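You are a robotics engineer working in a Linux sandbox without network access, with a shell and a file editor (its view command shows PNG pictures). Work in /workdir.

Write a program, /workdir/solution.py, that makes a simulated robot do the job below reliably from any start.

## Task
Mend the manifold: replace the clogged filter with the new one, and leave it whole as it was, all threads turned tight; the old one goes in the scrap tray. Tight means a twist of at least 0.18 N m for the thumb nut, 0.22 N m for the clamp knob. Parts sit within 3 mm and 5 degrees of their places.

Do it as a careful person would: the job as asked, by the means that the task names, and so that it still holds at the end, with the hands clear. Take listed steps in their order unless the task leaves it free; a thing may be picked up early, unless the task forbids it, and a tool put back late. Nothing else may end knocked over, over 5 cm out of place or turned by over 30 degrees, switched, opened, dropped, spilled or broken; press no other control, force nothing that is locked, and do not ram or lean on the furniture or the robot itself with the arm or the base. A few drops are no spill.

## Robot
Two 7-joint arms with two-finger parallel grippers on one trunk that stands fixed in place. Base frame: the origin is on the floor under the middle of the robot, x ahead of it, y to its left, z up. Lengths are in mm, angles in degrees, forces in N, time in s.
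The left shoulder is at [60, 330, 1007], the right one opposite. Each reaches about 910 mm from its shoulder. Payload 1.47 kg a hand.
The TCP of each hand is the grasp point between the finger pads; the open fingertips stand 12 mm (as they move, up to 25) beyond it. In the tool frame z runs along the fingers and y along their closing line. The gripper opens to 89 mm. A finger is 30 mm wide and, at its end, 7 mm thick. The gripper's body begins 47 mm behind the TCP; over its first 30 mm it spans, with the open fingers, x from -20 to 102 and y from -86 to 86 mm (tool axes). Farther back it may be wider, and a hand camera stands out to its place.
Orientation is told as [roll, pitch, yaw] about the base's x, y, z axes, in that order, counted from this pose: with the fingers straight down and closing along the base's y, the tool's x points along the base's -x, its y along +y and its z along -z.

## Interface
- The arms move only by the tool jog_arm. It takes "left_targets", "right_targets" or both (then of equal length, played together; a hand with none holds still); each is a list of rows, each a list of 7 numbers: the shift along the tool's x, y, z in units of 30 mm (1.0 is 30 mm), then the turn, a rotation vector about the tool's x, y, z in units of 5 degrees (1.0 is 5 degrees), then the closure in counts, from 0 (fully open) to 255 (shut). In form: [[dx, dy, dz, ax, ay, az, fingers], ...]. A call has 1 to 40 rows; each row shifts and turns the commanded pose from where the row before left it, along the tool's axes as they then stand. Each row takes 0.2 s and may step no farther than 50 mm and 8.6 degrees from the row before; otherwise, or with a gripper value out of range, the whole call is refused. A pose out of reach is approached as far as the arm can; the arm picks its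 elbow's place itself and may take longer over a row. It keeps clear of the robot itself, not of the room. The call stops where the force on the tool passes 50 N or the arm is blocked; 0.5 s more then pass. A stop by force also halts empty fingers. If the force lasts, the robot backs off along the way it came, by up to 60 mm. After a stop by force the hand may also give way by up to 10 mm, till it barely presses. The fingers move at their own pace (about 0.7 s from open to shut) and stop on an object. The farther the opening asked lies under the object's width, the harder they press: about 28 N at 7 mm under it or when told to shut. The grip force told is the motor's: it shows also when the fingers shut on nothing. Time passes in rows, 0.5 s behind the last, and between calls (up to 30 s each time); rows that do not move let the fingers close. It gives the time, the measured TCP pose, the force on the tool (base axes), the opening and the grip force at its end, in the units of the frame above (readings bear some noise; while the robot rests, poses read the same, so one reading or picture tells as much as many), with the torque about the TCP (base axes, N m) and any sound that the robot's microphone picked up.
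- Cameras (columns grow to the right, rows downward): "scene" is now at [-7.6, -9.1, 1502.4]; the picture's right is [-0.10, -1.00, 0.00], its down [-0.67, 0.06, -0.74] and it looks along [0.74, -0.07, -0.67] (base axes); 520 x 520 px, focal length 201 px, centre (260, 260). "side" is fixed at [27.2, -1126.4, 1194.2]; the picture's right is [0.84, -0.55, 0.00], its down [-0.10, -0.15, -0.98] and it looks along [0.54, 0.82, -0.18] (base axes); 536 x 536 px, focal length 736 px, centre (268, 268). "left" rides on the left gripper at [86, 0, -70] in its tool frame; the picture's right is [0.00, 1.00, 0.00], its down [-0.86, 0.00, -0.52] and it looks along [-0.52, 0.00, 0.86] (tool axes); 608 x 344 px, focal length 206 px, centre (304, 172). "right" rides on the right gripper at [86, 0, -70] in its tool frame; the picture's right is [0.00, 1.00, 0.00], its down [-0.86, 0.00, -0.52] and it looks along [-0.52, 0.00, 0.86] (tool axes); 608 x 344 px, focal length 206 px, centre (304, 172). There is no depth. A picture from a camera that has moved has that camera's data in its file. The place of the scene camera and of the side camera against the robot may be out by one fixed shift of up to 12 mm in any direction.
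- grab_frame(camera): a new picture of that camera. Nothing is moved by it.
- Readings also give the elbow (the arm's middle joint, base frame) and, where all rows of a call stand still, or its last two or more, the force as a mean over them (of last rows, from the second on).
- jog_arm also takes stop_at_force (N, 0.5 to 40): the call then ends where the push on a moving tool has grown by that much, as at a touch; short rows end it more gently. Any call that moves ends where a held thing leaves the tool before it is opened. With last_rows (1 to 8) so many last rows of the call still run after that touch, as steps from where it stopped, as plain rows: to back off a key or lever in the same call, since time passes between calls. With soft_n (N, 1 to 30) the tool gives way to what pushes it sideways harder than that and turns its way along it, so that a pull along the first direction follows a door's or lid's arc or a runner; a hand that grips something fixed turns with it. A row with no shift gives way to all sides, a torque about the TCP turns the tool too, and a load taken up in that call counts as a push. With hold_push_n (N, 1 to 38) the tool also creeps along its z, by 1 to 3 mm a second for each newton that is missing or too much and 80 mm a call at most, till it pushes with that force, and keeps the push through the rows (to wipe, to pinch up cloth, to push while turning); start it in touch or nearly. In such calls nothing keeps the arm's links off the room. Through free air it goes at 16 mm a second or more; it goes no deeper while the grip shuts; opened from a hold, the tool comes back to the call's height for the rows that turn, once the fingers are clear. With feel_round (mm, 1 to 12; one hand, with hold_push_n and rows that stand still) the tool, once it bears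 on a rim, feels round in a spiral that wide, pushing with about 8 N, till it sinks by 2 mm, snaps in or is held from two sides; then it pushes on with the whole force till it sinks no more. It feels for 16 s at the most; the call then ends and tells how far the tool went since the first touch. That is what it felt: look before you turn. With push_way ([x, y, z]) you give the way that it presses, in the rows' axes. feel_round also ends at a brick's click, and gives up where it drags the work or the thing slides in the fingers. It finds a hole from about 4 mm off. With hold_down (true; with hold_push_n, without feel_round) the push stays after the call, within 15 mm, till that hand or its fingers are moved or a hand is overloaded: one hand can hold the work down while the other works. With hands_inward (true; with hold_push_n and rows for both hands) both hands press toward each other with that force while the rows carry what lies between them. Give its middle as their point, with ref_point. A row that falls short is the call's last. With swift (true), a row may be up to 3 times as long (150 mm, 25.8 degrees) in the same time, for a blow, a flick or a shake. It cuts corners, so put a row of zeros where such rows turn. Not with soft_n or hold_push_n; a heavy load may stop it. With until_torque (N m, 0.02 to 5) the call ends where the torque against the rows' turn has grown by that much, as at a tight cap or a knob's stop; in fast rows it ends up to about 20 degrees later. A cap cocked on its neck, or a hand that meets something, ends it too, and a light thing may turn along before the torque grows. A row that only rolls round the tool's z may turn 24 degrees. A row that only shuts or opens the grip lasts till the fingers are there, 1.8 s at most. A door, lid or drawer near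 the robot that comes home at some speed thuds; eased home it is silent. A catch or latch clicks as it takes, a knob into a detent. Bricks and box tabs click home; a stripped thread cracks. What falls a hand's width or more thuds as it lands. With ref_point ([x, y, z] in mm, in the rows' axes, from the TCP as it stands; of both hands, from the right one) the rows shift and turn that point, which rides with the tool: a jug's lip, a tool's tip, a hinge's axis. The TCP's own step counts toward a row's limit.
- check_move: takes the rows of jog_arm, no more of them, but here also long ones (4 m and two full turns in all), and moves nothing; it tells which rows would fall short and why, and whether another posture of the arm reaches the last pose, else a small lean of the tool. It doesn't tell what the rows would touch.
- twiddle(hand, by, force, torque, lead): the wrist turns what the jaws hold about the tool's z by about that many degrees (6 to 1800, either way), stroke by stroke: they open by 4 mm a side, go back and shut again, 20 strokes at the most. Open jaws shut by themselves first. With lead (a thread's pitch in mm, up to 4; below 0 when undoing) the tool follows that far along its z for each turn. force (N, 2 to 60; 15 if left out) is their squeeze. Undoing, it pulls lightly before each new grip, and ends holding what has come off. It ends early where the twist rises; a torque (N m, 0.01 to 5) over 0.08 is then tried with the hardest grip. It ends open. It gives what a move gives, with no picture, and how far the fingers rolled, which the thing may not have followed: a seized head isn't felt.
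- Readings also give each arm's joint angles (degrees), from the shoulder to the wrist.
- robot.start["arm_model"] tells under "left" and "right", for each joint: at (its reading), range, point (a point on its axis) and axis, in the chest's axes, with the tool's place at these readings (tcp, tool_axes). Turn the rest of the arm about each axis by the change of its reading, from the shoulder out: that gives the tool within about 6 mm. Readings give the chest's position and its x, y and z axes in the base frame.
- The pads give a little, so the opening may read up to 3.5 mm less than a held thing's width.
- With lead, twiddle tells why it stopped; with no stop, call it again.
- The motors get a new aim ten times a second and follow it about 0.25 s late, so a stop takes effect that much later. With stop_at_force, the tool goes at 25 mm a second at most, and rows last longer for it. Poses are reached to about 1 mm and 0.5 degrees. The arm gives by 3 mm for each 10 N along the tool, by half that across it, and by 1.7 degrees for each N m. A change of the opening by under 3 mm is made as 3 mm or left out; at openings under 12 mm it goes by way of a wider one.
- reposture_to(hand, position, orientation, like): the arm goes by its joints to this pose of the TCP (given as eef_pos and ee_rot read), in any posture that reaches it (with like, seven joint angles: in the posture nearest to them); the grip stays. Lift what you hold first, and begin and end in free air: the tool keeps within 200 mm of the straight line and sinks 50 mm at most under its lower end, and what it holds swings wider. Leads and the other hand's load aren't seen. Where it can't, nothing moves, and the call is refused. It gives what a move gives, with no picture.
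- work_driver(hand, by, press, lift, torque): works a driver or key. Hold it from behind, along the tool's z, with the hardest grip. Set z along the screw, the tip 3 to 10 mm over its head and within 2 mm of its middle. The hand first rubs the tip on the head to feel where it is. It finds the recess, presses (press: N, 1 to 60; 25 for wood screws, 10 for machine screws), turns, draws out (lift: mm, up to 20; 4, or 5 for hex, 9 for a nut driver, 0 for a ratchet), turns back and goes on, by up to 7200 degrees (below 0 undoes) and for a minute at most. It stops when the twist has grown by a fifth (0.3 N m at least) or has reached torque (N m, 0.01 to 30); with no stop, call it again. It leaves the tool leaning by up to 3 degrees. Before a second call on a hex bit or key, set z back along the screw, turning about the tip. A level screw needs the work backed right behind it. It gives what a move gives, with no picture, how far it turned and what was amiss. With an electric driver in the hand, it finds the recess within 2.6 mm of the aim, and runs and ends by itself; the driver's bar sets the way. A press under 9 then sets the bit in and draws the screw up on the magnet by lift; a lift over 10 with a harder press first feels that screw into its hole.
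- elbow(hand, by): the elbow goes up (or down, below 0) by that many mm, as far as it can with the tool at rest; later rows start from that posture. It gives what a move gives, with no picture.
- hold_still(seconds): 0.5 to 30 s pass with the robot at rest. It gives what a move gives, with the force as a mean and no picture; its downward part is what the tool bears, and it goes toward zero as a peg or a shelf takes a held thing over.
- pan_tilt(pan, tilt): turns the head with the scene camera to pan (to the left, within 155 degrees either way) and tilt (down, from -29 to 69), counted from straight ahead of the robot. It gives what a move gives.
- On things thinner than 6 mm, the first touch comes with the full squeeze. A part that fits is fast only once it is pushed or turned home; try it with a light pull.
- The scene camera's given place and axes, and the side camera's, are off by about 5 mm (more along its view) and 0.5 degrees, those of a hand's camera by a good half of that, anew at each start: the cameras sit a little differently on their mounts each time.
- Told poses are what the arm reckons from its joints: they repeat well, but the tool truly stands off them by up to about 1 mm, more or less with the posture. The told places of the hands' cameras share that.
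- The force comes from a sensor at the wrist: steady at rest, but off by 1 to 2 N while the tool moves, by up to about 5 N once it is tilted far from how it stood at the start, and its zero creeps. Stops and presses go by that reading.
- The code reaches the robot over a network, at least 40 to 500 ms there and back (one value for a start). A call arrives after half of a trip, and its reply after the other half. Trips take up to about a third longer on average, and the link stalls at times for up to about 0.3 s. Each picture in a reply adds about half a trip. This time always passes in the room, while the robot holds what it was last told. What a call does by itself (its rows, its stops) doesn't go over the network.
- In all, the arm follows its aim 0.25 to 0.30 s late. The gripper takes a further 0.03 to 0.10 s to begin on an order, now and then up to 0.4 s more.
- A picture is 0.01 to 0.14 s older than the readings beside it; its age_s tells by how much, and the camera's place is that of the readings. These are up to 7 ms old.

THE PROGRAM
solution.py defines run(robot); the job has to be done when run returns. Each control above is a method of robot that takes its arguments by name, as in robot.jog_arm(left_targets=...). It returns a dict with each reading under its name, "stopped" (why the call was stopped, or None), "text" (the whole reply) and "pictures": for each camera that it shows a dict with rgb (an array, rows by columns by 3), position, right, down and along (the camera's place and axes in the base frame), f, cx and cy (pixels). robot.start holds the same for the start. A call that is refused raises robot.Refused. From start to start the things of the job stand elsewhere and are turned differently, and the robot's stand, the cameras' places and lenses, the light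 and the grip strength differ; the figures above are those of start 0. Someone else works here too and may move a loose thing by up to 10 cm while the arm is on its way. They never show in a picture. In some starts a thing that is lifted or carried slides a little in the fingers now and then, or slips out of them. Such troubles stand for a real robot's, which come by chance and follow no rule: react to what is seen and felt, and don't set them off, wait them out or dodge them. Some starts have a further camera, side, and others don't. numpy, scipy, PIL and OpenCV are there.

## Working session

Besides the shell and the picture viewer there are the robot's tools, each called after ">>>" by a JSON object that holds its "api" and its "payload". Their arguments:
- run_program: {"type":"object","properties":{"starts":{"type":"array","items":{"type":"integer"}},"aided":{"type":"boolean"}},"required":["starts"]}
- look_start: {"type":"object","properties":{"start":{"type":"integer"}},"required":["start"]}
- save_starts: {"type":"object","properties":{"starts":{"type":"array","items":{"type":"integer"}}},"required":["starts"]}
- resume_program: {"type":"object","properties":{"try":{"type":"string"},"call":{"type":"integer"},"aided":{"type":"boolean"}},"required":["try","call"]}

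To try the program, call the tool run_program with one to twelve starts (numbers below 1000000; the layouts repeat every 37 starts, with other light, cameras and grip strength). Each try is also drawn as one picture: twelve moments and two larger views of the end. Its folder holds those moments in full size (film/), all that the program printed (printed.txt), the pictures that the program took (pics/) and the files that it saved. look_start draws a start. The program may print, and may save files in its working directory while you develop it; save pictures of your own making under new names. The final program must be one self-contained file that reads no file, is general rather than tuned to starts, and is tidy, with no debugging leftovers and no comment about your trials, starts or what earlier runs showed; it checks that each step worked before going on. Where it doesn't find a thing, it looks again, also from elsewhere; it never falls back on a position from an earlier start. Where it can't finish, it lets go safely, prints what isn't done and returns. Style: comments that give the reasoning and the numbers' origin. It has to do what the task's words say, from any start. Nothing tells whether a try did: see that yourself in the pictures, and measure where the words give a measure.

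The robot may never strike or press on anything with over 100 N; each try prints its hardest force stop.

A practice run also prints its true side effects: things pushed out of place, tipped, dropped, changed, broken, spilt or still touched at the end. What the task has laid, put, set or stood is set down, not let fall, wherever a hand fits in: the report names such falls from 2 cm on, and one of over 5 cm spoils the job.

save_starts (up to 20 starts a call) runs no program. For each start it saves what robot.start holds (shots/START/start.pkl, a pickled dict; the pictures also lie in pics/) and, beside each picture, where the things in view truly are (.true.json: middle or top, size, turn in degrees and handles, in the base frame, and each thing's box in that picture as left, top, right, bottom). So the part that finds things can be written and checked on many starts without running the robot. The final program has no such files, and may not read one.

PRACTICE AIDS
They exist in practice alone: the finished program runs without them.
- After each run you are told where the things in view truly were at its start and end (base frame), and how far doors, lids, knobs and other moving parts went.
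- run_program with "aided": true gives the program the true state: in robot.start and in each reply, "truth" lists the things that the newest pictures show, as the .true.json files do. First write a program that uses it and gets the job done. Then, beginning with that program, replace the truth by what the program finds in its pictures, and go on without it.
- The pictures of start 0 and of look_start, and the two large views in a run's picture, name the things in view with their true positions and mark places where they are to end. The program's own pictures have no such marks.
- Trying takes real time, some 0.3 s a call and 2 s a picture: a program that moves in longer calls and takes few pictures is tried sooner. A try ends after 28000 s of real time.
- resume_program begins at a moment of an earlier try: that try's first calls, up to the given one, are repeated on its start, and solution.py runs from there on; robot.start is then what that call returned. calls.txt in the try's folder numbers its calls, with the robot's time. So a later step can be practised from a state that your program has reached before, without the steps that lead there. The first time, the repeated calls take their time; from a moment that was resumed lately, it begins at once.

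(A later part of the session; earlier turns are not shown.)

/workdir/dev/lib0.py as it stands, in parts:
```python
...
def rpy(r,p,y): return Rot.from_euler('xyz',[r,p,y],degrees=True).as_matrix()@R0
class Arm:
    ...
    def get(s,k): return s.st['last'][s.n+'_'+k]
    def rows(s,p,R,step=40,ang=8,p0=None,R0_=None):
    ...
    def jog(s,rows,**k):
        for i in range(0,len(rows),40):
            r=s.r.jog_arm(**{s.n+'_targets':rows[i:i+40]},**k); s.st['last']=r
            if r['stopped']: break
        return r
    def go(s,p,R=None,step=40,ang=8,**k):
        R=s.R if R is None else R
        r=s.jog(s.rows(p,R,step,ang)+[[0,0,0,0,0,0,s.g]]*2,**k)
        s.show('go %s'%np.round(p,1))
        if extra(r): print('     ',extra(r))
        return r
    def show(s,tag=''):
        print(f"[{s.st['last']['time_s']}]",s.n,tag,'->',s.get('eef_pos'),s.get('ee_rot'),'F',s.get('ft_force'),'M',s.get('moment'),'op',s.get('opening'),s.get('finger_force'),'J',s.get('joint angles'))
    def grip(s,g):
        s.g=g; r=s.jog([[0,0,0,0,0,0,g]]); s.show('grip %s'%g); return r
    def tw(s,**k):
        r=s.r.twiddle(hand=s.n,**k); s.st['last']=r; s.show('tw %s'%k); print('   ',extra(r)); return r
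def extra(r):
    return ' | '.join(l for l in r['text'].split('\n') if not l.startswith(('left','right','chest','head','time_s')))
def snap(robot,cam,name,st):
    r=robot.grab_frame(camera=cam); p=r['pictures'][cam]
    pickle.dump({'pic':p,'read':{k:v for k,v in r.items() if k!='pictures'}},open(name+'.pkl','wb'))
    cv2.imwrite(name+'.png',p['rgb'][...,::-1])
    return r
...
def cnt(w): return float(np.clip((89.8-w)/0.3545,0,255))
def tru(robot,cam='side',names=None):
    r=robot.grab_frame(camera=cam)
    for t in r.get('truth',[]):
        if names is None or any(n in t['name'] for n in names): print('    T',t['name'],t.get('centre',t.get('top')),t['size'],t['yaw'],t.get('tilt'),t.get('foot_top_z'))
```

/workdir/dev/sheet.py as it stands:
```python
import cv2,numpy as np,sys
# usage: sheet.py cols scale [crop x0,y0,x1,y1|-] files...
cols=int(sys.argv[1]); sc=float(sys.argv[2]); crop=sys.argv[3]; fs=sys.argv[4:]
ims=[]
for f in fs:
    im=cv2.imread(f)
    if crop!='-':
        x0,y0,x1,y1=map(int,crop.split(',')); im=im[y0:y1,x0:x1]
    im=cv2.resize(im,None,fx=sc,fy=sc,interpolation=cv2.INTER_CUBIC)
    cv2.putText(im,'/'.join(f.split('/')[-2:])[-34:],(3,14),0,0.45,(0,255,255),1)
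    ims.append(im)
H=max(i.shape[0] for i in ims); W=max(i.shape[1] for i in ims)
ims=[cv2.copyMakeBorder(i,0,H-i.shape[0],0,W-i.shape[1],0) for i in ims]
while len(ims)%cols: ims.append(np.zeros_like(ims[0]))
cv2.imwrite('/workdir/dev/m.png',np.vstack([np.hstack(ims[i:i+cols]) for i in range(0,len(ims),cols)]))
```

```bash
cd /workdir; cut -c1-200 runs/008_start0/printed.txt | sed 's/ J .*//'; cd runs/008_start0;  python3 ../../dev/sheet.py 4 2 184,90,424,330 p0.png p1.png f0.png f1.png f2.png f3.png f4.png d0.png d1.png n0.png n1.png
```

```text
[608.5] right go [ 560 -420  970] -> [559.7, -420.3, 971.0] [-0.2, 0.3, -60.1] F [-0.2, -0.4, 0.4] M [0.08, -0.03, 0.01] op 28.3 27.3
[610.4] right go [ 560 -420  815] -> [560.9, -420.3, 814.4] [0.0, 0.2, -60.1] F [0.1, -0.4, 0.4] M [0.07, 0.02, 0.02] op 28.3 27.6
[612.1] right go [ 560 -420  795] -> [560.6, -420.4, 805.2] [0.0, 0.2, -60.1] F [0.1, -0.2, 1.4] M [0.04, -0.01, 0.02] op 28.3 27.2
      stopped in row 5 (right hand): the force on the tool changed by as much as was asked; the commanded pose now lies on the row's line, as far along as the tool got
[613.4] right grip 117.91255289139633 -> [560.6, -420.4, 805.2] [0.0, 0.2, -60.1] F [0.1, -0.5, 1.2] M [0.1, 0.02, 0.02] op 47.2 0.0
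[615.3] right go [ 560 -420  950] -> [559.1, -419.3, 950.2] [0.0, 0.1, -60.1] F [-0.1, -0.5, 0.8] M [0.09, -0.01, 0.01] op 47.2 0.0
[618.2] right go [ 690 -100  950] -> [689.5, -99.4, 949.2] [0.0, 0.2, -60.1] F [-0.2, -0.2, 0.8] M [0.04, -0.04, 0.01] op 47.2 0.1
[619.9] right go [ 690 -100  900] -> [690.2, -100.6, 900.0] [-0.3, -0.2, -59.6] F [0.0, -0.4, 0.8] M [0.08, -0.01, 0.02] op 47.2 0.1
[621.6] right go [ 690 -150  900] -> [690.0, -150.1, 899.9] [0.1, 0.0, -60.2] F [-0.1, -0.2, 0.7] M [0.04, -0.02, 0.01] op 47.2 0.0
[623.5] right go [ 576 -181  900] -> [575.4, -181.2, 899.5] [0.1, 0.0, -60.2] F [0.2, -0.4, 0.9] M [0.07, 0.03, 0.02] op 47.2 0.1
[625.0] right go [ 576 -181  840] -> [576.6, -181.0, 840.6] [0.0, 0.1, -59.7] F [0.0, -0.6, 1.0] M [0.1, 0.0, 0.01] op 47.2 0.1
[626.5] right go [ 576 -181  805] -> [576.0, -181.6, 804.9] [0.1, -0.1, -60.0] F [-0.1, -0.7, 0.7] M [0.1, -0.03, 0.01] op 47.2 0.1
[627.8] right go [ 576 -181  805] -> [576.1, -180.4, 804.7] [0.1, -0.1, -60.0] F [-0.3, -0.5, 0.9] M [0.09, -0.06, 0.01] op 47.2 0.2
[629.1] right go [ 576 -181  805] -> [576.0, -181.2, 805.1] [0.1, -0.1, -60.0] F [-0.2, -0.6, 0.5] M [0.1, -0.04, 0.01] op 47.2 0.1
[630.9] right grip 194.07616361071933 -> [575.8, -181.2, 805.1] [-0.1, 0.0, -60.0] F [0.0, -0.7, 1.0] M [0.11, 0.0, 0.01] op 28.3 24.5
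[633.2] right go [ 576 -181  975] -> [576.5, -180.8, 975.0] [-0.1, 0.0, -60.0] F [-0.2, -0.6, 0.4] M [0.1, -0.04, 0.01] op 28.3 24.7
[635.1] right go [ 690 -100  975] -> [690.6, -99.8, 975.0] [-0.1, 0.0, -60.1] F [-0.1, -0.3, 0.5] M [0.06, -0.01, 0.0] op 28.3 24.3
[636.4] right go [ 690 -100  965] -> [689.6, -100.6, 965.0] [-0.1, 0.0, -60.1] F [0.0, -0.4, 0.7] M [0.08, 0.01, 0.01] op 28.3 24.6
[637.7] right go [ 690 -100  965] -> [690.4, -99.6, 964.9] [-0.1, 0.0, -60.1] F [-0.2, -0.7, 0.3] M [0.12, -0.02, 0.0] op 28.3 24.8
[639.0] right go [ 690 -100  965] -> [689.4, -100.6, 964.8] [-0.1, 0.0, -60.1] F [-0.3, -0.4, 0.7] M [0.08, -0.03, 0.01] op 28.3 24.3
[644.8] right go [ 690 -100  845] -> [690.5, -100.2, 852.5] [0.5, 0.2, -59.6] F [0.0, -0.2, 0.7] M [0.06, -0.02, 0.01] op 28.3 24.7
      stopped in row 25 (right hand): the force on the tool changed by as much as was asked; the commanded pose now lies on the row's line, as far along as the tool got
    T new filter [690.0, -100.0, 818.0] [28.0, 28.0, 60.0] -145.0 0 [788.0, 848.0]
[646.6] right grip 117.91255289139633 -> [690.5, -100.2, 852.5] [0.5, 0.2, -59.6] F [0.0, -0.4, 0.9] M [0.07, -0.01, 0.01] op 48.4 0.2
[648.2] right go [ 690 -100  935] -> [689.8, -99.5, 935.4] [0.5, 0.2, -59.6] F [0.1, -0.6, 1.1] M [0.09, 0.01, 0.01] op 48.4 0.1
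[650.5] right go [ 700 -299  935] -> [700.1, -299.3, 935.2] [0.1, -0.2, -59.8] F [0.1, -0.6, 0.5] M [0.11, 0.03, 0.01] op 48.4 0.0
[652.4] right go [ 700 -299  790] -> [699.7, -298.9, 789.8] [-0.2, -0.1, -59.9] F [0.1, -0.6, 1.0] M [0.09, 0.0, 0.01] op 48.4 0.0
[653.7] right go [ 700 -299  766] -> [699.9, -298.5, 765.6] [0.1, 0.3, -60.4] F [-0.3, -0.2, 1.0] M [0.06, -0.04, 0.01] op 48.4 0.1
[655.0] right go [ 700 -299  766] -> [700.6, -299.4, 766.1] [-0.2, -0.1, -59.9] F [-0.3, -0.5, 0.9] M [0.09, -0.05, 0.01] op 48.4 0.1
[656.3] right go [ 700 -299  766] -> [699.5, -299.6, 766.2] [0.1, 0.3, -59.9] F [0.1, -0.3, 0.8] M [0.07, 0.01, 0.01] op 48.4 0.0
[658.0] right grip 182.7926657263752 -> [699.5, -299.6, 766.3] [0.1, 0.3, -59.9] F [-0.1, -0.6, 1.1] M [0.11, -0.02, 0.01] op 32.0 21.9
[660.0] right go [ 700 -299  935] -> [700.0, -298.5, 935.0] [0.1, 0.2, -59.9] F [-0.4, -0.6, 1.0] M [0.1, -0.05, 0.02] op 32.0 21.9
[662.1] right go [ 690 -100  935] -> [690.0, -99.7, 934.3] [0.1, -0.4, -60.0] F [-0.1, -0.7, 1.1] M [0.12, -0.02, 0.02] op 32.0 21.8
[663.4] right go [ 690 -100  925] -> [689.6, -100.2, 924.8] [0.0, 0.3, -60.0] F [-0.1, -0.7, 0.8] M [0.11, -0.01, 0.01] op 32.0 21.7
[664.7] right go [ 690 -100  925] -> [689.6, -100.1, 925.0] [0.0, 0.3, -59.9] F [-0.4, -0.5, 0.8] M [0.07, -0.06, 0.01] op 32.0 22.0
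[666.0] right go [ 690 -100  925] -> [690.1, -99.1, 925.0] [0.0, -0.5, -60.0] F [-0.4, -0.6, 0.9] M [0.1, -0.07, 0.01] op 32.0 22.0
[668.6] right go [ 690 -100  868] -> [691.0, -99.8, 889.1] [0.2, -0.1, -60.0] F [-0.7, -0.7, 1.0] M [0.08, -0.03, 0.01] op 32.0 22.0
      stopped in row 10 (right hand): the force on the tool changed by as much as was asked; the commanded pose now lies on the row's line, as far along as the tool got
    T end disc [691.0, -100.0, 866.0] [32.0, 32.0, 6.0] -89.0 0 [863.0, 869.0]
[670.1] right grip 129.19605077574047 -> [691.0, -99.7, 889.1] [0.2, -0.1, -60.0] F [-0.1, -0.6, 0.8] M [0.09, -0.02, 0.01] op 43.9 0.0
[671.6] right go [ 690 -100  935] -> [689.5, -100.1, 935.2] [0.3, -0.1, -60.0] F [-0.2, -0.5, 1.0] M [0.1, -0.02, 0.01] op 43.9 0.1
[673.7] right go [ 700 -230  935] -> [699.4, -229.5, 935.6] [-0.3, 0.2, -60.3] F [-0.1, -0.5, 1.0] M [0.07, -0.02, 0.01] op 43.9 0.0
[675.6] right go [ 700 -230  790] -> [700.3, -229.5, 789.2] [0.0, -0.2, -59.8] F [0.1, -0.8, 0.9] M [0.14, 0.01, 0.01] op 43.9 0.1
[676.9] right go [ 700 -230  767] -> [699.9, -230.8, 767.1] [-0.2, 0.0, -60.3] F [0.0, -0.5, 1.1] M [0.08, -0.01, 0.02] op 43.9 0.1
[678.2] right go [ 700 -230  767] -> [700.1, -229.7, 767.3] [0.5, 0.2, -59.7] F [0.0, -0.7, 0.8] M [0.11, -0.01, 0.02] op 43.9 0.1
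[679.5] right go [ 700 -230  767] -> [700.2, -230.6, 767.0] [-0.3, 0.1, -60.3] F [-0.2, -0.6, 1.1] M [0.1, -0.03, 0.0] op 43.9 0.1
[680.8] right grip 199.7179125528914 -> [700.2, -230.6, 767.1] [-0.3, 0.1, -60.2] F [-0.1, -0.5, 1.0] M [0.09, -0.02, 0.01] op 25.2 18.9
[682.8] right go [ 700 -230  935] -> [699.4, -229.2, 935.1] [-0.3, 0.1, -60.2] F [0.0, -0.6, 0.6] M [0.1, 0.0, 0.01] op 25.2 19.7
[684.7] right go [ 690 -100  935] -> [689.9, -99.5, 934.6] [0.1, -0.3, -59.8] F [-0.2, -0.6, 0.5] M [0.1, -0.03, 0.01] op 25.2 19.5
[686.0] right go [ 690 -100  928] -> [690.0, -100.3, 927.6] [-0.3, 0.0, -60.3] F [-0.2, -0.6, 0.7] M [0.08, -0.03, 0.01] op 25.2 19.2
[687.3] right go [ 690 -100  928] -> [690.0, -100.0, 928.5] [0.4, 0.1, -59.8] F [-0.1, -1.0, 0.7] M [0.15, -0.01, 0.01] op 25.2 19.6
[688.6] right go [ 690 -100  928] -> [690.2, -100.0, 927.7] [-0.3, 0.0, -59.8] F [-0.2, -0.7, 0.7] M [0.11, -0.04, 0.01] op 25.2 19.4
[692.5] right go [ 690 -100  880] -> [690.4, -100.4, 886.8] [0.1, -0.3, -60.2] F [0.1, -0.7, 1.4] M [0.09, -0.04, 0.01] op 25.2 19.3
      stopped in row 16 (right hand): the force on the tool changed by as much as was asked; the commanded pose now lies on the row's line, as far along as the tool got
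    T thumb nut [690.0, -100.0, 865.0] [26.0, 26.0, 11.0] -74.0 0 [860.0, 871.0]
[712.5] right tw {'by': 360, 'lead': 1.0, 'force': 15, 'torque': 0.25} -> [689.9, -99.6, 885.7] [0.0, -0.1, 120.0] F [-0.3, -0.8, 1.1] M [0.14, -0.05, 0.02] op 38.4 0.0
    fingers rolled: 360.0 | strokes: 3
    T thumb nut [690.0, -100.0, 864.0] [26.0, 26.0, 11.0] -74.0 0 [859.0, 870.0]
```

View /workdir/dev/m.png

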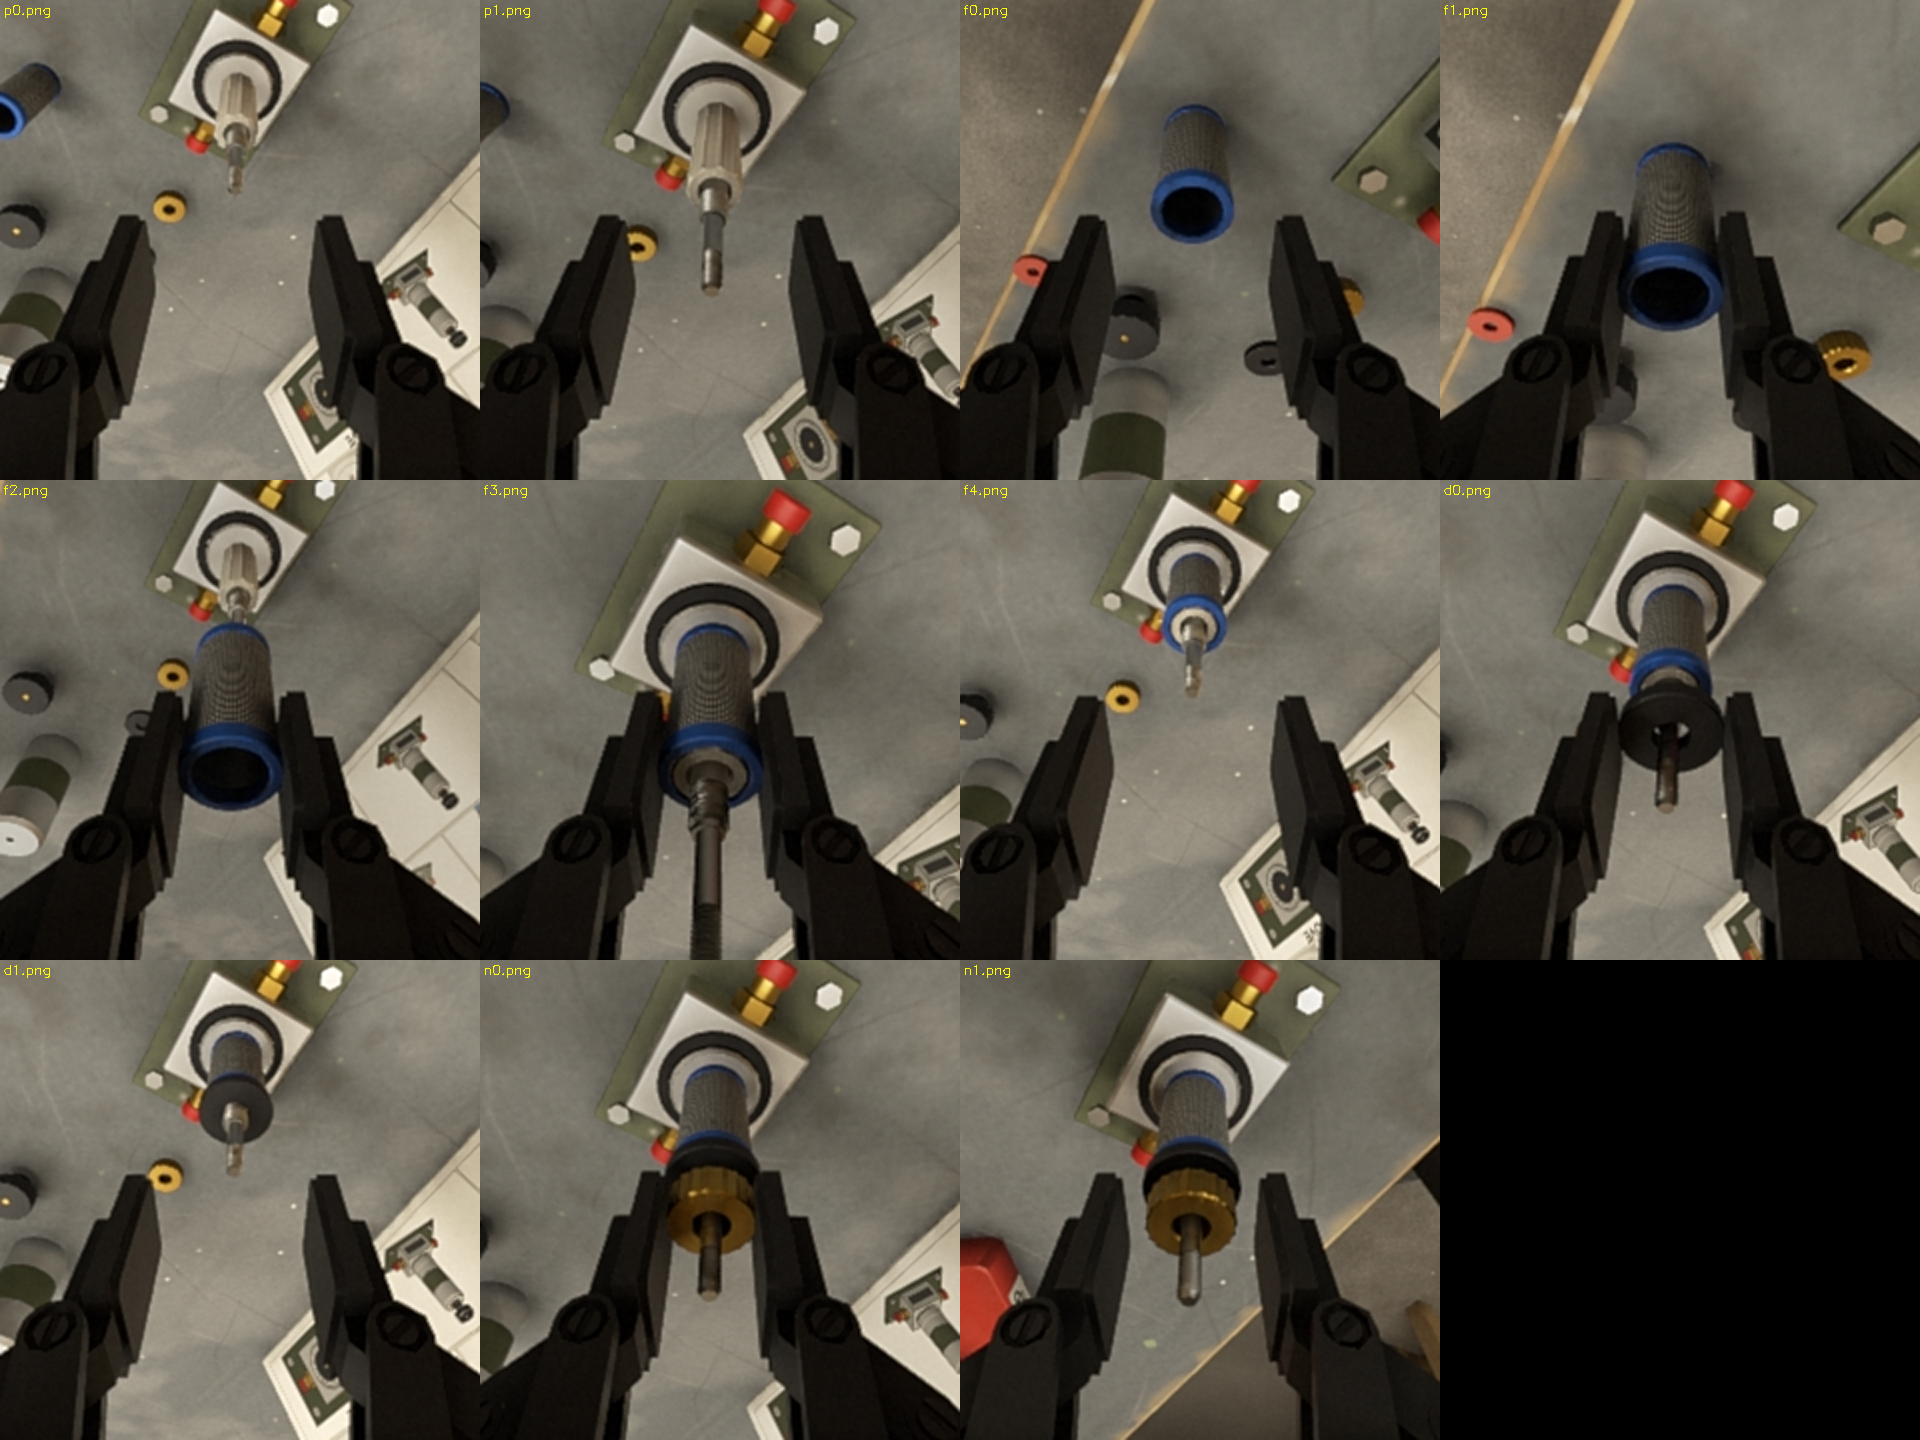

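```bash
cd /workdir; cat > dev/e1.py <<'E'
import time
def run(robot):
    st={'last':robot.start}
    R=Arm(robot,'right',st); L=Arm(robot,'left',st)
    L.go([400,330,1100],rpy(0,0,0))
    R.go([600,-150,1000],rpy(0,0,-90)); R.go([690,-100,950],rpy(0,0,-90))
    def step(tag,v,n):
        print(tag)
        for i in range(n):
            R.jog([list(v)+[0]]); print('  ',i,R.get('eef_pos'),R.get('ee_rot'),R.get('joint angles'))
    step('x .15',[.005,0,0,0,0,0],14)
    step('x -.15',[-.005,0,0,0,0,0],14)
    step('y .15',[0,.005,0,0,0,0],12)
    step('z .15',[0,0,.005,0,0,0],12)
    step('rx .1',[0,0,0,.02,0,0],12)
    step('ry .1',[0,0,0,0,.02,0],12)
    step('zero',[0,0,0,0,0,0],3)
    step('z 2',[0,0,2/30,0,0,0],10)
    step('z -2',[0,0,-2/30,0,0,0],10)
    step('rz 20',[0,0,0,0,0,4],4)
    step('rz -20',[0,0,0,0,0,-4],4)
E
cat dev/lib0.py dev/e1.py > solution.py
```

```text
(no output)
```

>>> {"api": "run_program", "payload": {"starts": [0], "aided": true}}

```text
start 0: the program ran to its end; ended at 104 s after 110 calls; force stops 0; side effects: none; picture: runs/009_start0/film.png
truly, at the start (base frame, mm): bowl seal middle [690.0, -100.0, 782.0], turned -90.0 degrees; new filter middle [576.0, -181.0, 770.0], turned -146.0 degrees; filter bowl middle [690.0, -100.0, 831.0], turned -90.0 degrees; fiber washer middle [690.0, -100.0, 880.0], turned -90.0 degrees; clamp knob middle [690.0, -100.0, 894.0], turned -90.0 degrees; scrap top [745.0, 180.0, 744.0], turned -55.0 degrees
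truly, at the end (base frame, mm): bowl seal middle [690.0, -100.0, 782.0], turned -90.0 degrees; new filter middle [576.0, -181.0, 770.0], turned -146.0 degrees; filter bowl middle [690.0, -100.0, 831.0], turned -90.0 degrees; fiber washer middle [690.0, -100.0, 880.0], turned -90.0 degrees; clamp knob middle [690.0, -100.0, 894.0], turned -90.0 degrees; scrap top [745.0, 180.0, 744.0], turned -55.0 degrees; leaflet middle [988.0, -203.0, 873.0], turned -86.0 degrees; scrap tray middle [745.0, 180.0, 755.0], turned -55.0 degrees
, -100.7, 945.1] [-1.3, 1.0, -90.4] [39.3, 53.4, -44.5, 50.7, 35.4, 87.4, -83.3]
   2 [691.6, -100.9, 942.8] [-1.3, 1.0, -90.4] [39.4, 53.4, -44.4, 51.1, 35.4, 87.1, -83.4]
   3 [691.5, -100.9, 940.8] [-1.3, 1.0, -90.4] [39.6, 53.3, -44.4, 51.6, 35.4, 86.7, -83.5]
   4 [691.7, -100.7, 938.9] [-1.2, 1.0, -90.4] [39.7, 53.3, -44.4, 52.0, 35.4, 86.3, -83.6]
   5 [691.6, -100.8, 936.7] [-1.3, 1.0, -90.4] [39.8, 53.4, -44.3, 52.2, 35.4, 86.0, -83.6]
   6 [691.1, -100.6, 935.0] [-1.3, 1.0, -90.4] [41.0, 54.1, -47.1, 52.7, 37.6, 86.4, -84.4]
   7 [691.4, -100.5, 933.0] [-1.3, 1.0, -90.4] [41.1, 54.1, -47.0, 53.0, 37.6, 86.1, -84.5]
   8 [691.1, -100.6, 930.8] [-1.3, 1.0, -90.4] [41.2, 54.1, -46.9, 53.4, 37.6, 85.7, -84.6]
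   9 [691.2, -100.2, 928.9] [-1.3, 1.0, -90.4] [41.4, 54.1, -46.9, 53.8, 37.6, 85.4, -84.7]
z -2
   0 [691.3, -100.7, 930.7] [-1.2, 1.0, -90.4] [41.2, 54.1, -46.9, 53.5, 37.5, 85.6, -84.6]
   1 [691.2, -100.9, 932.9] [-1.2, 1.0, -90.4] [41.1, 54.0, -46.8, 53.1, 37.5, 85.9, -84.5]
   2 [691.3, -100.8, 935.1] [-1.2, 1.0, -90.4] [40.9, 54.0, -46.8, 52.7, 37.4, 86.3, -84.4]
   3 [691.2, -100.6, 937.0] [-1.3, 1.0, -90.4] [40.8, 54.0, -46.7, 52.3, 37.3, 86.6, -84.3]
   4 [691.3, -100.7, 939.0] [-1.3, 1.0, -90.4] [40.6, 54.0, -46.7, 51.9, 37.3, 86.9, -84.1]
   5 [691.4, -100.7, 941.2] [-1.2, 1.0, -90.4] [40.4, 53.9, -46.6, 51.5, 37.2, 87.2, -84.0]
   6 [691.4, -100.5, 943.4] [-1.2, 1.0, -90.4] [40.3, 53.9, -46.6, 51.1, 37.1, 87.5, -83.9]
   7 [691.4, -100.1, 945.5] [-1.2, 1.0, -90.4] [40.1, 54.0, -46.5, 50.6, 37.1, 87.9, -83.8]
   8 [691.4, -100.5, 946.3] [-1.3, 1.0, -90.4] [39.9, 54.0, -46.5, 50.3, 37.1, 88.1, -83.7]
   9 [691.5, -100.4, 948.6] [-1.3, 1.0, -90.4] [39.7, 54.0, -46.4, 49.9, 37.0, 88.5, -83.6]
rz 20
   0 [691.9, -101.0, 949.3] [-1.6, 0.6, -110.6] [40.0, 54.4, -47.9, 49.5, 38.4, 89.0, -63.9]
   1 [691.7, -100.9, 948.6] [-1.4, 0.1, -130.1] [41.0, 54.6, -49.5, 50.3, 39.5, 88.7, -44.8]
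   2 [691.3, -100.1, 949.1] [-1.6, -0.3, -150.2] [42.4, 56.0, -54.1, 50.2, 43.5, 90.0, -25.8]
   3 [691.3, -101.0, 949.0] [-1.3, -1.0, -170.5] [42.4, 56.7, -55.3, 49.6, 44.6, 90.8, -5.8]
rz -20
   0 [692.0, -100.6, 948.9] [-1.5, -0.3, -150.0] [41.5, 55.5, -51.9, 49.9, 41.7, 89.5, -25.6]
   1 [692.0, -101.6, 949.5] [-1.5, -0.1, -130.0] [41.1, 55.7, -51.6, 49.2, 41.3, 90.0, -45.3]
   2 [691.7, -101.3, 949.2] [-1.4, 0.6, -110.0] [40.4, 54.2, -48.2, 50.2, 38.4, 88.6, -64.6]
   3 [691.4, -99.5, 949.5] [-1.2, 1.1, -90.1] [39.1, 53.3, -44.4, 49.9, 35.5, 88.0, -83.3]
```

```bash
cd /workdir; cut -c1-200 runs/009_start0/printed.txt
```

```text
[2.5] left go [ 400  330 1100] -> [399.8, 330.1, 1099.7] [0.0, -0.1, 0.0] F [-0.1, 0.2, 0.0] M [-0.03, -0.01, 0.0] op 88.8 0.0 J [38.5, -31.2, -27.8, 120.0, -14.0, 88.1, -165.3]
[5.9] right go [ 600 -150 1000] -> [599.9, -149.7, 1000.1] [0.0, 0.1, -89.8] F [0.0, 0.3, 0.4] M [-0.05, -0.01, 0.01] op 88.8 0.0 J [62.9, 29.2, -58.4, 86.9, 25.3, 78.0, -87.8]
[7.6] right go [ 690 -100  950] -> [690.5, -100.7, 950.0] [0.1, -0.2, -89.9] F [0.2, 0.1, 0.3] M [0.0, 0.04, 0.0] op 88.8 0.1 J [41.5, 52.2, -45.9, 53.1, 34.4, 85.8, -83.8]
x .15
   0 [690.4, -100.9, 950.3] [0.2, -0.2, -89.9] [41.5, 52.1, -45.9, 53.2, 34.4, 85.7, -83.8]
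   1 [690.5, -100.8, 950.2] [0.2, -0.2, -89.9] [41.5, 52.1, -45.9, 53.2, 34.4, 85.7, -83.8]
   2 [690.5, -100.8, 950.2] [0.2, -0.2, -89.9] [41.5, 52.1, -45.9, 53.2, 34.4, 85.7, -83.8]
   3 [690.5, -100.9, 950.2] [0.2, -0.2, -89.9] [41.5, 52.1, -45.9, 53.2, 34.4, 85.7, -83.8]
   4 [690.5, -100.8, 950.2] [0.2, -0.2, -89.9] [41.5, 52.1, -45.9, 53.2, 34.4, 85.7, -83.8]
   5 [690.6, -99.9, 950.4] [0.2, -0.2, -89.9] [41.4, 52.2, -45.8, 52.9, 34.4, 85.8, -83.7]
   6 [690.5, -100.0, 950.4] [0.2, -0.2, -89.9] [41.4, 52.2, -45.8, 53.0, 34.4, 85.8, -83.7]
   7 [690.5, -99.9, 950.4] [0.2, -0.2, -89.9] [41.4, 52.2, -45.8, 53.0, 34.4, 85.8, -83.7]
   8 [690.5, -99.9, 950.4] [0.2, -0.2, -89.9] [41.4, 52.2, -45.8, 53.0, 34.4, 85.8, -83.7]
   9 [690.5, -99.9, 950.4] [0.2, -0.2, -89.9] [41.4, 52.2, -45.8, 53.0, 34.4, 85.8, -83.7]
   10 [690.5, -99.9, 950.4] [0.2, -0.2, -89.9] [41.4, 52.2, -45.8, 53.0, 34.4, 85.8, -83.7]
   11 [690.5, -99.9, 950.4] [0.2, -0.2, -89.9] [41.4, 52.2, -45.8, 53.0, 34.4, 85.8, -83.7]
   12 [690.5, -99.9, 950.4] [0.2, -0.2, -89.9] [41.4, 52.2, -45.8, 53.0, 34.4, 85.8, -83.7]
   13 [690.5, -99.9, 950.4] [0.2, -0.2, -89.9] [41.4, 52.2, -45.8, 53.0, 34.4, 85.8, -83.7]
x -.15
   0 [690.5, -100.0, 950.4] [0.2, -0.2, -89.9] [41.4, 52.2, -45.8, 53.0, 34.4, 85.8, -83.7]
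   1 [690.5, -99.9, 950.4] [0.2, -0.2, -89.9] [41.4, 52.2, -45.8, 53.0, 34.4, 85.8, -83.7]
   2 [690.5, -99.9, 950.4] [0.2, -0.2, -89.9] [41.4, 52.2, -45.8, 53.0, 34.4, 85.8, -83.7]
   3 [690.5, -99.9, 950.4] [0.2, -0.2, -89.9] [41.4, 52.2, -45.8, 53.0, 34.4, 85.8, -83.7]
   4 [690.5, -99.9, 950.4] [0.2, -0.2, -89.9] [41.4, 52.2, -45.8, 53.0, 34.4, 85.8, -83.7]
   5 [690.5, -99.9, 950.4] [0.2, -0.2, -89.9] [41.4, 52.2, -45.8, 53.0, 34.4, 85.8, -83.7]
   6 [690.5, -99.9, 950.4] [0.2, -0.2, -89.9] [41.4, 52.2, -45.8, 53.0, 34.4, 85.8, -83.7]
   7 [690.5, -100.0, 950.4] [0.2, -0.2, -89.9] [41.4, 52.2, -45.8, 53.0, 34.4, 85.8, -83.7]
   8 [690.5, -99.9, 950.4] [0.2, -0.2, -89.9] [41.4, 52.2, -45.8, 53.0, 34.4, 85.8, -83.7]
   9 [690.5, -99.9, 950.4] [0.2, -0.2, -89.9] [41.4, 52.2, -45.8, 53.0, 34.4, 85.8, -83.7]
   10 [690.5, -100.7, 950.3] [0.1, -0.2, -89.9] [41.5, 52.1, -45.8, 53.2, 34.4, 85.7, -83.8]
   11 [690.5, -100.7, 950.3] [0.2, -0.2, -89.9] [41.5, 52.1, -45.8, 53.2, 34.4, 85.7, -83.8]
   12 [690.5, -100.7, 950.3] [0.2, -0.2, -89.9] [41.5, 52.1, -45.8, 53.2, 34.4, 85.7, -83.8]
   13 [690.5, -100.7, 950.3] [0.2, -0.2, -89.9] [41.5, 52.1, -45.8, 53.2, 34.4, 85.7, -83.8]
y .15
   0 [690.5, -100.7, 950.3] [0.1, -0.2, -89.9] [41.5, 52.1, -45.8, 53.2, 34.4, 85.7, -83.8]
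   1 [690.5, -100.7, 950.3] [0.2, -0.2, -89.9] [41.5, 52.1, -45.8, 53.2, 34.4, 85.7, -83.8]
   2 [690.5, -100.7, 950.3] [0.2, -0.2, -89.9] [41.5, 52.1, -45.8, 53.2, 34.4, 85.7, -83.8]
   3 [690.5, -100.7, 950.3] [0.2, -0.2, -89.9] [41.5, 52.1, -45.8, 53.2, 34.4, 85.7, -83.8]
   4 [690.5, -100.7, 950.3] [0.2, -0.2, -89.9] [41.5, 52.1, -45.8, 53.2, 34.4, 85.7, -83.8]
   5 [691.6, -100.7, 950.1] [0.2, -0.2, -89.9] [41.2, 52.4, -45.7, 52.7, 34.4, 85.9, -83.7]
   6 [691.5, -100.8, 950.1] [0.2, -0.2, -89.9] [41.2, 52.3, -45.7, 52.7, 34.4, 85.9, -83.7]
   7 [691.5, -100.7, 950.1] [0.2, -0.2, -89.9] [41.2, 52.3, -45.7, 52.7, 34.4, 85.9, -83.7]
   8 [691.5, -100.7, 950.1] [0.2, -0.2, -89.9] [41.2, 52.3, -45.7, 52.7, 34.4, 85.9, -83.7]
   9 [691.5, -100.7, 950.1] [0.2, -0.2, -89.9] [41.2, 52.3, -45.7, 52.7, 34.4, 85.9, -83.7]
   10 [691.5, -100.7, 950.1] [0.2, -0.2, -89.9] [41.2, 52.3, -45.7, 52.7, 34.4, 85.9, -83.7]
   11 [691.5, -100.7, 950.1] [0.2, -0.2, -89.9] [41.2, 52.3, -45.7, 52.7, 34.4, 85.9, -83.7]
z .15
   0 [691.5, -100.7, 950.1] [0.2, -0.2, -89.9] [41.2, 52.3, -45.7, 52.7, 34.4, 85.9, -83.7]
   1 [691.5, -100.8, 950.1] [0.2, -0.2, -89.9] [41.2, 52.3, -45.7, 52.7, 34.4, 85.9, -83.7]
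   2 [691.5, -100.7, 950.1] [0.2, -0.2, -89.9] [41.2, 52.3, -45.7, 52.7, 34.4, 85.9, -83.7]
   3 [691.5, -100.7, 950.1] [0.2, -0.2, -89.9] [41.2, 52.3, -45.7, 52.7, 34.4, 85.9, -83.7]
   4 [691.5, -100.7, 950.1] [0.2, -0.2, -89.9] [41.2, 52.3, -45.7, 52.7, 34.4, 85.9, -83.7]
   5 [691.3, -100.8, 949.2] [0.1, -0.2, -89.9] [41.3, 52.3, -45.7, 52.9, 34.4, 85.7, -83.8]
   6 [691.4, -100.8, 949.3] [0.2, -0.2, -89.9] [41.3, 52.3, -45.7, 52.9, 34.4, 85.7, -83.8]
   7 [691.4, -100.8, 949.3] [0.2, -0.2, -89.9] [41.3, 52.3, -45.7, 52.9, 34.4, 85.7, -83.8]
   8 [691.4, -100.8, 949.3] [0.2, -0.2, -89.9] [41.3, 52.3, -45.7, 52.9, 34.4, 85.7, -83.8]
   9 [691.4, -100.8, 949.3] [0.2, -0.2, -89.9] [41.3, 52.3, -45.7, 52.9, 34.4, 85.7, -83.8]
   10 [691.4, -100.8, 949.3] [0.2, -0.2, -89.9] [41.3, 52.3, -45.7, 52.9, 34.4, 85.7, -83.8]
   11 [691.4, -100.8, 949.3] [0.2, -0.2, -89.9] [41.3, 52.3, -45.7, 52.9, 34.4, 85.7, -83.8]
rx .1
   0 [691.4, -100.9, 949.3] [0.2, -0.2, -89.9] [41.3, 52.3, -45.7, 52.9, 34.4, 85.7, -83.8]
   1 [691.4, -100.9, 949.2] [-0.4, -0.1, -90.4] [40.5, 52.9, -45.4, 51.5, 34.6, 86.8, -83.1]
   2 [691.5, -100.9, 949.3] [-0.3, -0.1, -90.4] [40.5, 52.9, -45.4, 51.4, 34.6, 86.8, -83.1]
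   3 [691.5, -100.9, 949.3] [-0.3, -0.1, -90.4] [40.5, 52.9, -45.4, 51.4, 34.6, 86.8, -83.1]
   4 [691.5, -100.9, 949.3] [-0.3, -0.1, -90.4] [40.5, 52.9, -45.4, 51.4, 34.6, 86.8, -83.1]
   5 [691.5, -100.9, 949.3] [-0.3, -0.1, -90.4] [40.5, 52.9, -45.4, 51.4, 34.6, 86.8, -83.1]
   6 [691.5, -100.9, 949.3] [-0.3, -0.1, -90.4] [40.5, 52.9, -45.4, 51.4, 34.6, 86.8, -83.1]
   7 [691.6, -100.8, 949.0] [-0.8, -0.1, -90.4] [39.6, 53.5, -45.1, 49.9, 34.8, 87.8, -82.8]
   8 [691.6, -100.9, 949.3] [-0.8, -0.1, -90.4] [39.6, 53.5, -45.1, 49.9, 34.8, 87.9, -82.8]
   9 [691.6, -100.9, 949.3] [-0.8, -0.1, -90.4] [39.6, 53.5, -45.1, 49.9, 34.8, 87.9, -82.8]
   10 [691.6, -100.9, 949.3] [-0.8, -0.1, -90.4] [39.6, 53.5, -45.1, 49.9, 34.8, 87.9, -82.8]
   11 [691.6, -100.9, 949.3] [-0.8, -0.1, -90.4] [39.6, 53.5, -45.1, 49.9, 34.8, 87.9, -82.8]
ry .1
   0 [691.6, -100.9, 949.3] [-0.8, -0.1, -90.4] [39.6, 53.5, -45.1, 49.9, 34.8, 87.9, -82.8]
   1 [691.6, -100.9, 949.3] [-0.8, -0.1, -90.4] [39.6, 53.5, -45.1, 49.9, 34.8, 87.9, -82.8]
   2 [691.6, -100.9, 949.3] [-0.8, -0.1, -90.4] [39.6, 53.5, -45.1, 49.9, 34.8, 87.9, -82.8]
   3 [691.7, -100.9, 949.2] [-1.3, 0.5, -90.4] [38.9, 53.8, -44.6, 49.1, 35.2, 88.5, -82.9]
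   4 [691.7, -101.0, 949.3] [-1.3, 0.5, -90.4] [38.9, 53.8, -44.6, 49.1, 35.2, 88.5, -82.9]
   5 [691.7, -101.0, 949.3] [-1.3, 0.5, -90.4] [38.9, 53.8, -44.6, 49.1, 35.2, 88.5, -82.9]
   6 [691.7, -101.0, 949.3] [-1.3, 0.5, -90.4] [38.9, 53.8, -44.6, 49.1, 35.2, 88.5, -82.9]
   7 [691.7, -101.0, 949.3] [-1.3, 0.5, -90.4] [38.9, 53.8, -44.6, 49.1, 35.2, 88.5, -82.9]
   8 [692.0, -101.4, 949.4] [-1.2, 1.0, -90.4] [39.0, 53.4, -44.5, 49.8, 35.4, 88.1, -83.2]
   9 [691.8, -101.1, 949.2] [-1.3, 1.0, -90.4] [39.0, 53.4, -44.5, 49.8, 35.4, 88.1, -83.1]
   10 [691.8, -101.1, 949.2] [-1.3, 1.0, -90.4] [39.0, 53.4, -44.5, 49.8, 35.4, 88.1, -83.1]
   11 [691.8, -101.1, 949.2] [-1.3, 1.0, -90.4] [39.0, 53.4, -44.5, 49.8, 35.4, 88.1, -83.1]
zero
   0 [691.8, -101.1, 949.2] [-1.2, 1.0, -90.4] [39.0, 53.4, -44.5, 49.8, 35.4, 88.1, -83.1]
   1 [691.8, -101.1, 949.2] [-1.3, 1.0, -90.4] [39.0, 53.4, -44.5, 49.8, 35.4, 88.1, -83.1]
   2 [691.8, -101.1, 949.2] [-1.3, 1.0, -90.4] [39.0, 53.4, -44.5, 49.8, 35.4, 88.1, -83.1]
z 2
   0 [691.6, -101.0, 947.3] [-1.3, 1.0, -90.4] [39.1, 53.4, -44.5, 50.2, 35.4, 87.8, -83.2]
   1 [691.5, -100.7, 945.1] [-1.3, 1.0, -90.4] [39.3, 53.4, -44.5, 50.7, 35.4, 87.4, -83.3]
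   2 [691.6, -100.9, 942.8] [-1.3, 1.0, -90.4] [39.4, 53.4, -44.4, 51.1, 35.4, 87.1, -83.4]
   3 [691.5, -100.9, 940.8] [-1.3, 1.0, -90.4] [39.6, 53.3, -44.4, 51.6, 35.4, 86.7, -83.5]
   4 [691.7, -100.7, 938.9] [-1.2, 1.0, -90.4] [39.7, 53.3, -44.4, 52.0, 35.4, 86.3, -83.6]
   5 [691.6, -100.8, 936.7] [-1.3, 1.0, -90.4] [39.8, 53.4, -44.3, 52.2, 35.4, 86.0, -83.6]
   6 [691.1, -100.6, 935.0] [-1.3, 1.0, -90.4] [41.0, 54.1, -47.1, 52.7, 37.6, 86.4, -84.4]
   7 [691.4, -100.5, 933.0] [-1.3, 1.0, -90.4] [41.1, 54.1, -47.0, 53.0, 37.6, 86.1, -84.5]
   8 [691.1, -100.6, 930.8] [-1.3, 1.0, -90.4] [41.2, 54.1, -46.9, 53.4, 37.6, 85.7, -84.6]
   9 [691.2, -100.2, 928.9] [-1.3, 1.0, -90.4] [41.4, 54.1, -46.9, 53.8, 37.6, 85.4, -84.7]
z -2
   0 [691.3, -100.7, 930.7] [-1.2, 1.0, -90.4] [41.2, 54.1, -46.9, 53.5, 37.5, 85.6, -84.6]
   1 [691.2, -100.9, 932.9] [-1.2, 1.0, -90.4] [41.1, 54.0, -46.8, 53.1, 37.5, 85.9, -84.5]
   2 [691.3, -100.8, 935.1] [-1.2, 1.0, -90.4] [40.9, 54.0, -46.8, 52.7, 37.4, 86.3, -84.4]
   3 [691.2, -100.6, 937.0] [-1.3, 1.0, -90.4] [40.8, 54.0, -46.7, 52.3, 37.3, 86.6, -84.3]
   4 [691.3, -100.7, 939.0] [-1.3, 1.0, -90.4] [40.6, 54.0, -46.7, 51.9, 37.3, 86.9, -84.1]
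   5 [691.4, -100.7, 941.2] [-1.2, 1.0, -90.4] [40.4, 53.9, -46.6, 51.5, 37.2, 87.2, -84.0]
   6 [691.4, -100.5, 943.4] [-1.2, 1.0, -90.4] [40.3, 53.9, -46.6, 51.1, 37.1, 87.5, -83.9]
   7 [691.4, -100.1, 945.5] [-1.2, 1.0, -90.4] [40.1, 54.0, -46.5, 50.6, 37.1, 87.9, -83.8]
   8 [691.4, -100.5, 946.3] [-1.3, 1.0, -90.4] [39.9, 54.0, -46.5, 50.3, 37.1, 88.1, -83.7]
   9 [691.5, -100.4, 948.6] [-1.3, 1.0, -90.4] [39.7, 54.0, -46.4, 49.9, 37.0, 88.5, -83.6]
rz 20
   0 [691.9, -101.0, 949.3] [-1.6, 0.6, -110.6] [40.0, 54.4, -47.9, 49.5, 38.4, 89.0, -63.9]
   1 [691.7, -100.9, 948.6] [-1.4, 0.1, -130.1] [41.0, 54.6, -49.5, 50.3, 39.5, 88.7, -44.8]
   2 [691.3, -100.1, 949.1] [-1.6, -0.3, -150.2] [42.4, 56.0, -54.1, 50.2, 43.5, 90.0, -25.8]
   3 [691.3, -101.0, 949.0] [-1.3, -1.0, -170.5] [42.4, 56.7, -55.3, 49.6, 44.6, 90.8, -5.8]
rz -20
   0 [692.0, -100.6, 948.9] [-1.5, -0.3, -150.0] [41.5, 55.5, -51.9, 49.9, 41.7, 89.5, -25.6]
   1 [692.0, -101.6, 949.5] [-1.5, -0.1, -130.0] [41.1, 55.7, -51.6, 49.2, 41.3, 90.0, -45.3]
   2 [691.7, -101.3, 949.2] [-1.4, 0.6, -110.0] [40.4, 54.2, -48.2, 50.2, 38.4, 88.6, -64.6]
   3 [691.4, -99.5, 949.5] [-1.2, 1.1, -90.1] [39.1, 53.3, -44.4, 49.9, 35.5, 88.0, -83.3]
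```

```bash
cd /workdir; cat > dev/e1.py <<'E'
def run(robot):
    st={'last':robot.hold_still(seconds=0.5)}
    R=Arm(robot,'right',st); L=Arm(robot,'left',st)
    Y=rpy(0,0,-60)
    def fine(p,Rm=Y):
        p=np.array(p,float)
        R.go(p,Rm)
        for i in range(3):
            w=[[0,0,-.1,0,0,.5,R.g],[0,0,.1,0,0,-.5,R.g]]
            R.jog(([] if i==0 else R.rows(p,Rm))+w+[[0,0,0,0,0,0,R.g]]); R.show('fine')
            if np.linalg.norm((R.p-p)[:2])<0.25: break
    R.g=cnt(38)
    for i in range(3):
        r=R.tw(by=1800,lead=1.0,force=15,torque=0.25); tru(robot,names=['nut'])
        if r['stopped']: break
    R.go([690,-100,880.5],rpy(0,0,-60)); R.grip(255)
    for i in range(8):
        R.jog([[0,0,0,0,0,.15,255],[0,0,0,0,0,0,255],[0,0,0,0,0,0,255]]); R.show('turn')
        if abs(R.get('moment')[2])>0.24: break
    tru(robot,names=['nut'])
    R.grip(cnt(44)); R.go([690,-100,935],Y)
    R.g=cnt(75)
    R.go([640,-380,935],Y); fine([640,-380,860]); R.go([640,-380,825],Y); R.grip(cnt(44)); R.go([640,-380,990],Y); R.go([690,-100,990],Y); fine([690,-100,988])
    R.go(R.p-[0,0,128],Y,step=5,stop_at_force=4); tru(robot,names=['bowl']); snap(robot,'right','b0',st)
    R.grip(cnt(70)); R.go([690,-100,935],Y); R.g=cnt(36)
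    R.go([540,-301,935],Y); fine([540.2,-300.7,790]); R.go(R.p-[0,0,24],Y); R.grip(cnt(15)); snap(robot,'right','w0',st); R.go([540,-301,935]); R.go([690,-100,935],Y); fine([690,-100,925])
    R.go(R.p-[0,0,28],Y,step=3,stop_at_force=4); tru(robot,names=['wash']); snap(robot,'right','w1',st)
    R.grip(cnt(36)); R.go([690,-100,935],Y); R.g=cnt(55)
    R.go([600,-300,935],Y); fine([600,-300,800]); R.go(R.p-[0,0,25],Y); R.grip(cnt(31)); R.go([600,-300,950]); R.go([690,-100,950],Y); fine([690,-100,940],rpy(0,0,0))
    R.go(R.p-[0,0,28],step=3,stop_at_force=4); tru(robot,names=['knob']); snap(robot,'right','k0',st)
    for s in range(12):
        R.grip(cnt(31))
        r=R.jog([[0,0,24/360/30,0,0,4.8,R.g]]*10,until_torque=0.08); R.show('stroke'); print(extra(r)); tru(robot,names=['knob'])
        if r['stopped']: break
        R.g=cnt(50); R.jog([[0,0,0,0,0,0,R.g]]+[[0,0,0,0,0,-4.8,R.g]]*10)
    for i in range(40):
        R.jog([[0,0,0,0,0,.4,255],[0,0,0,0,0,0,255],[0,0,0,0,0,0,255]]); R.show('turn')
        if abs(R.get('moment')[2])>0.32: break
    R.grip(cnt(55)); R.go(R.p+[0,0,40]); tru(robot)
E
cat dev/lib0.py dev/e1.py > solution.py; tail -1 runs/008_start0/calls.txt
```

```text
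222 712.8 s grab_frame
```

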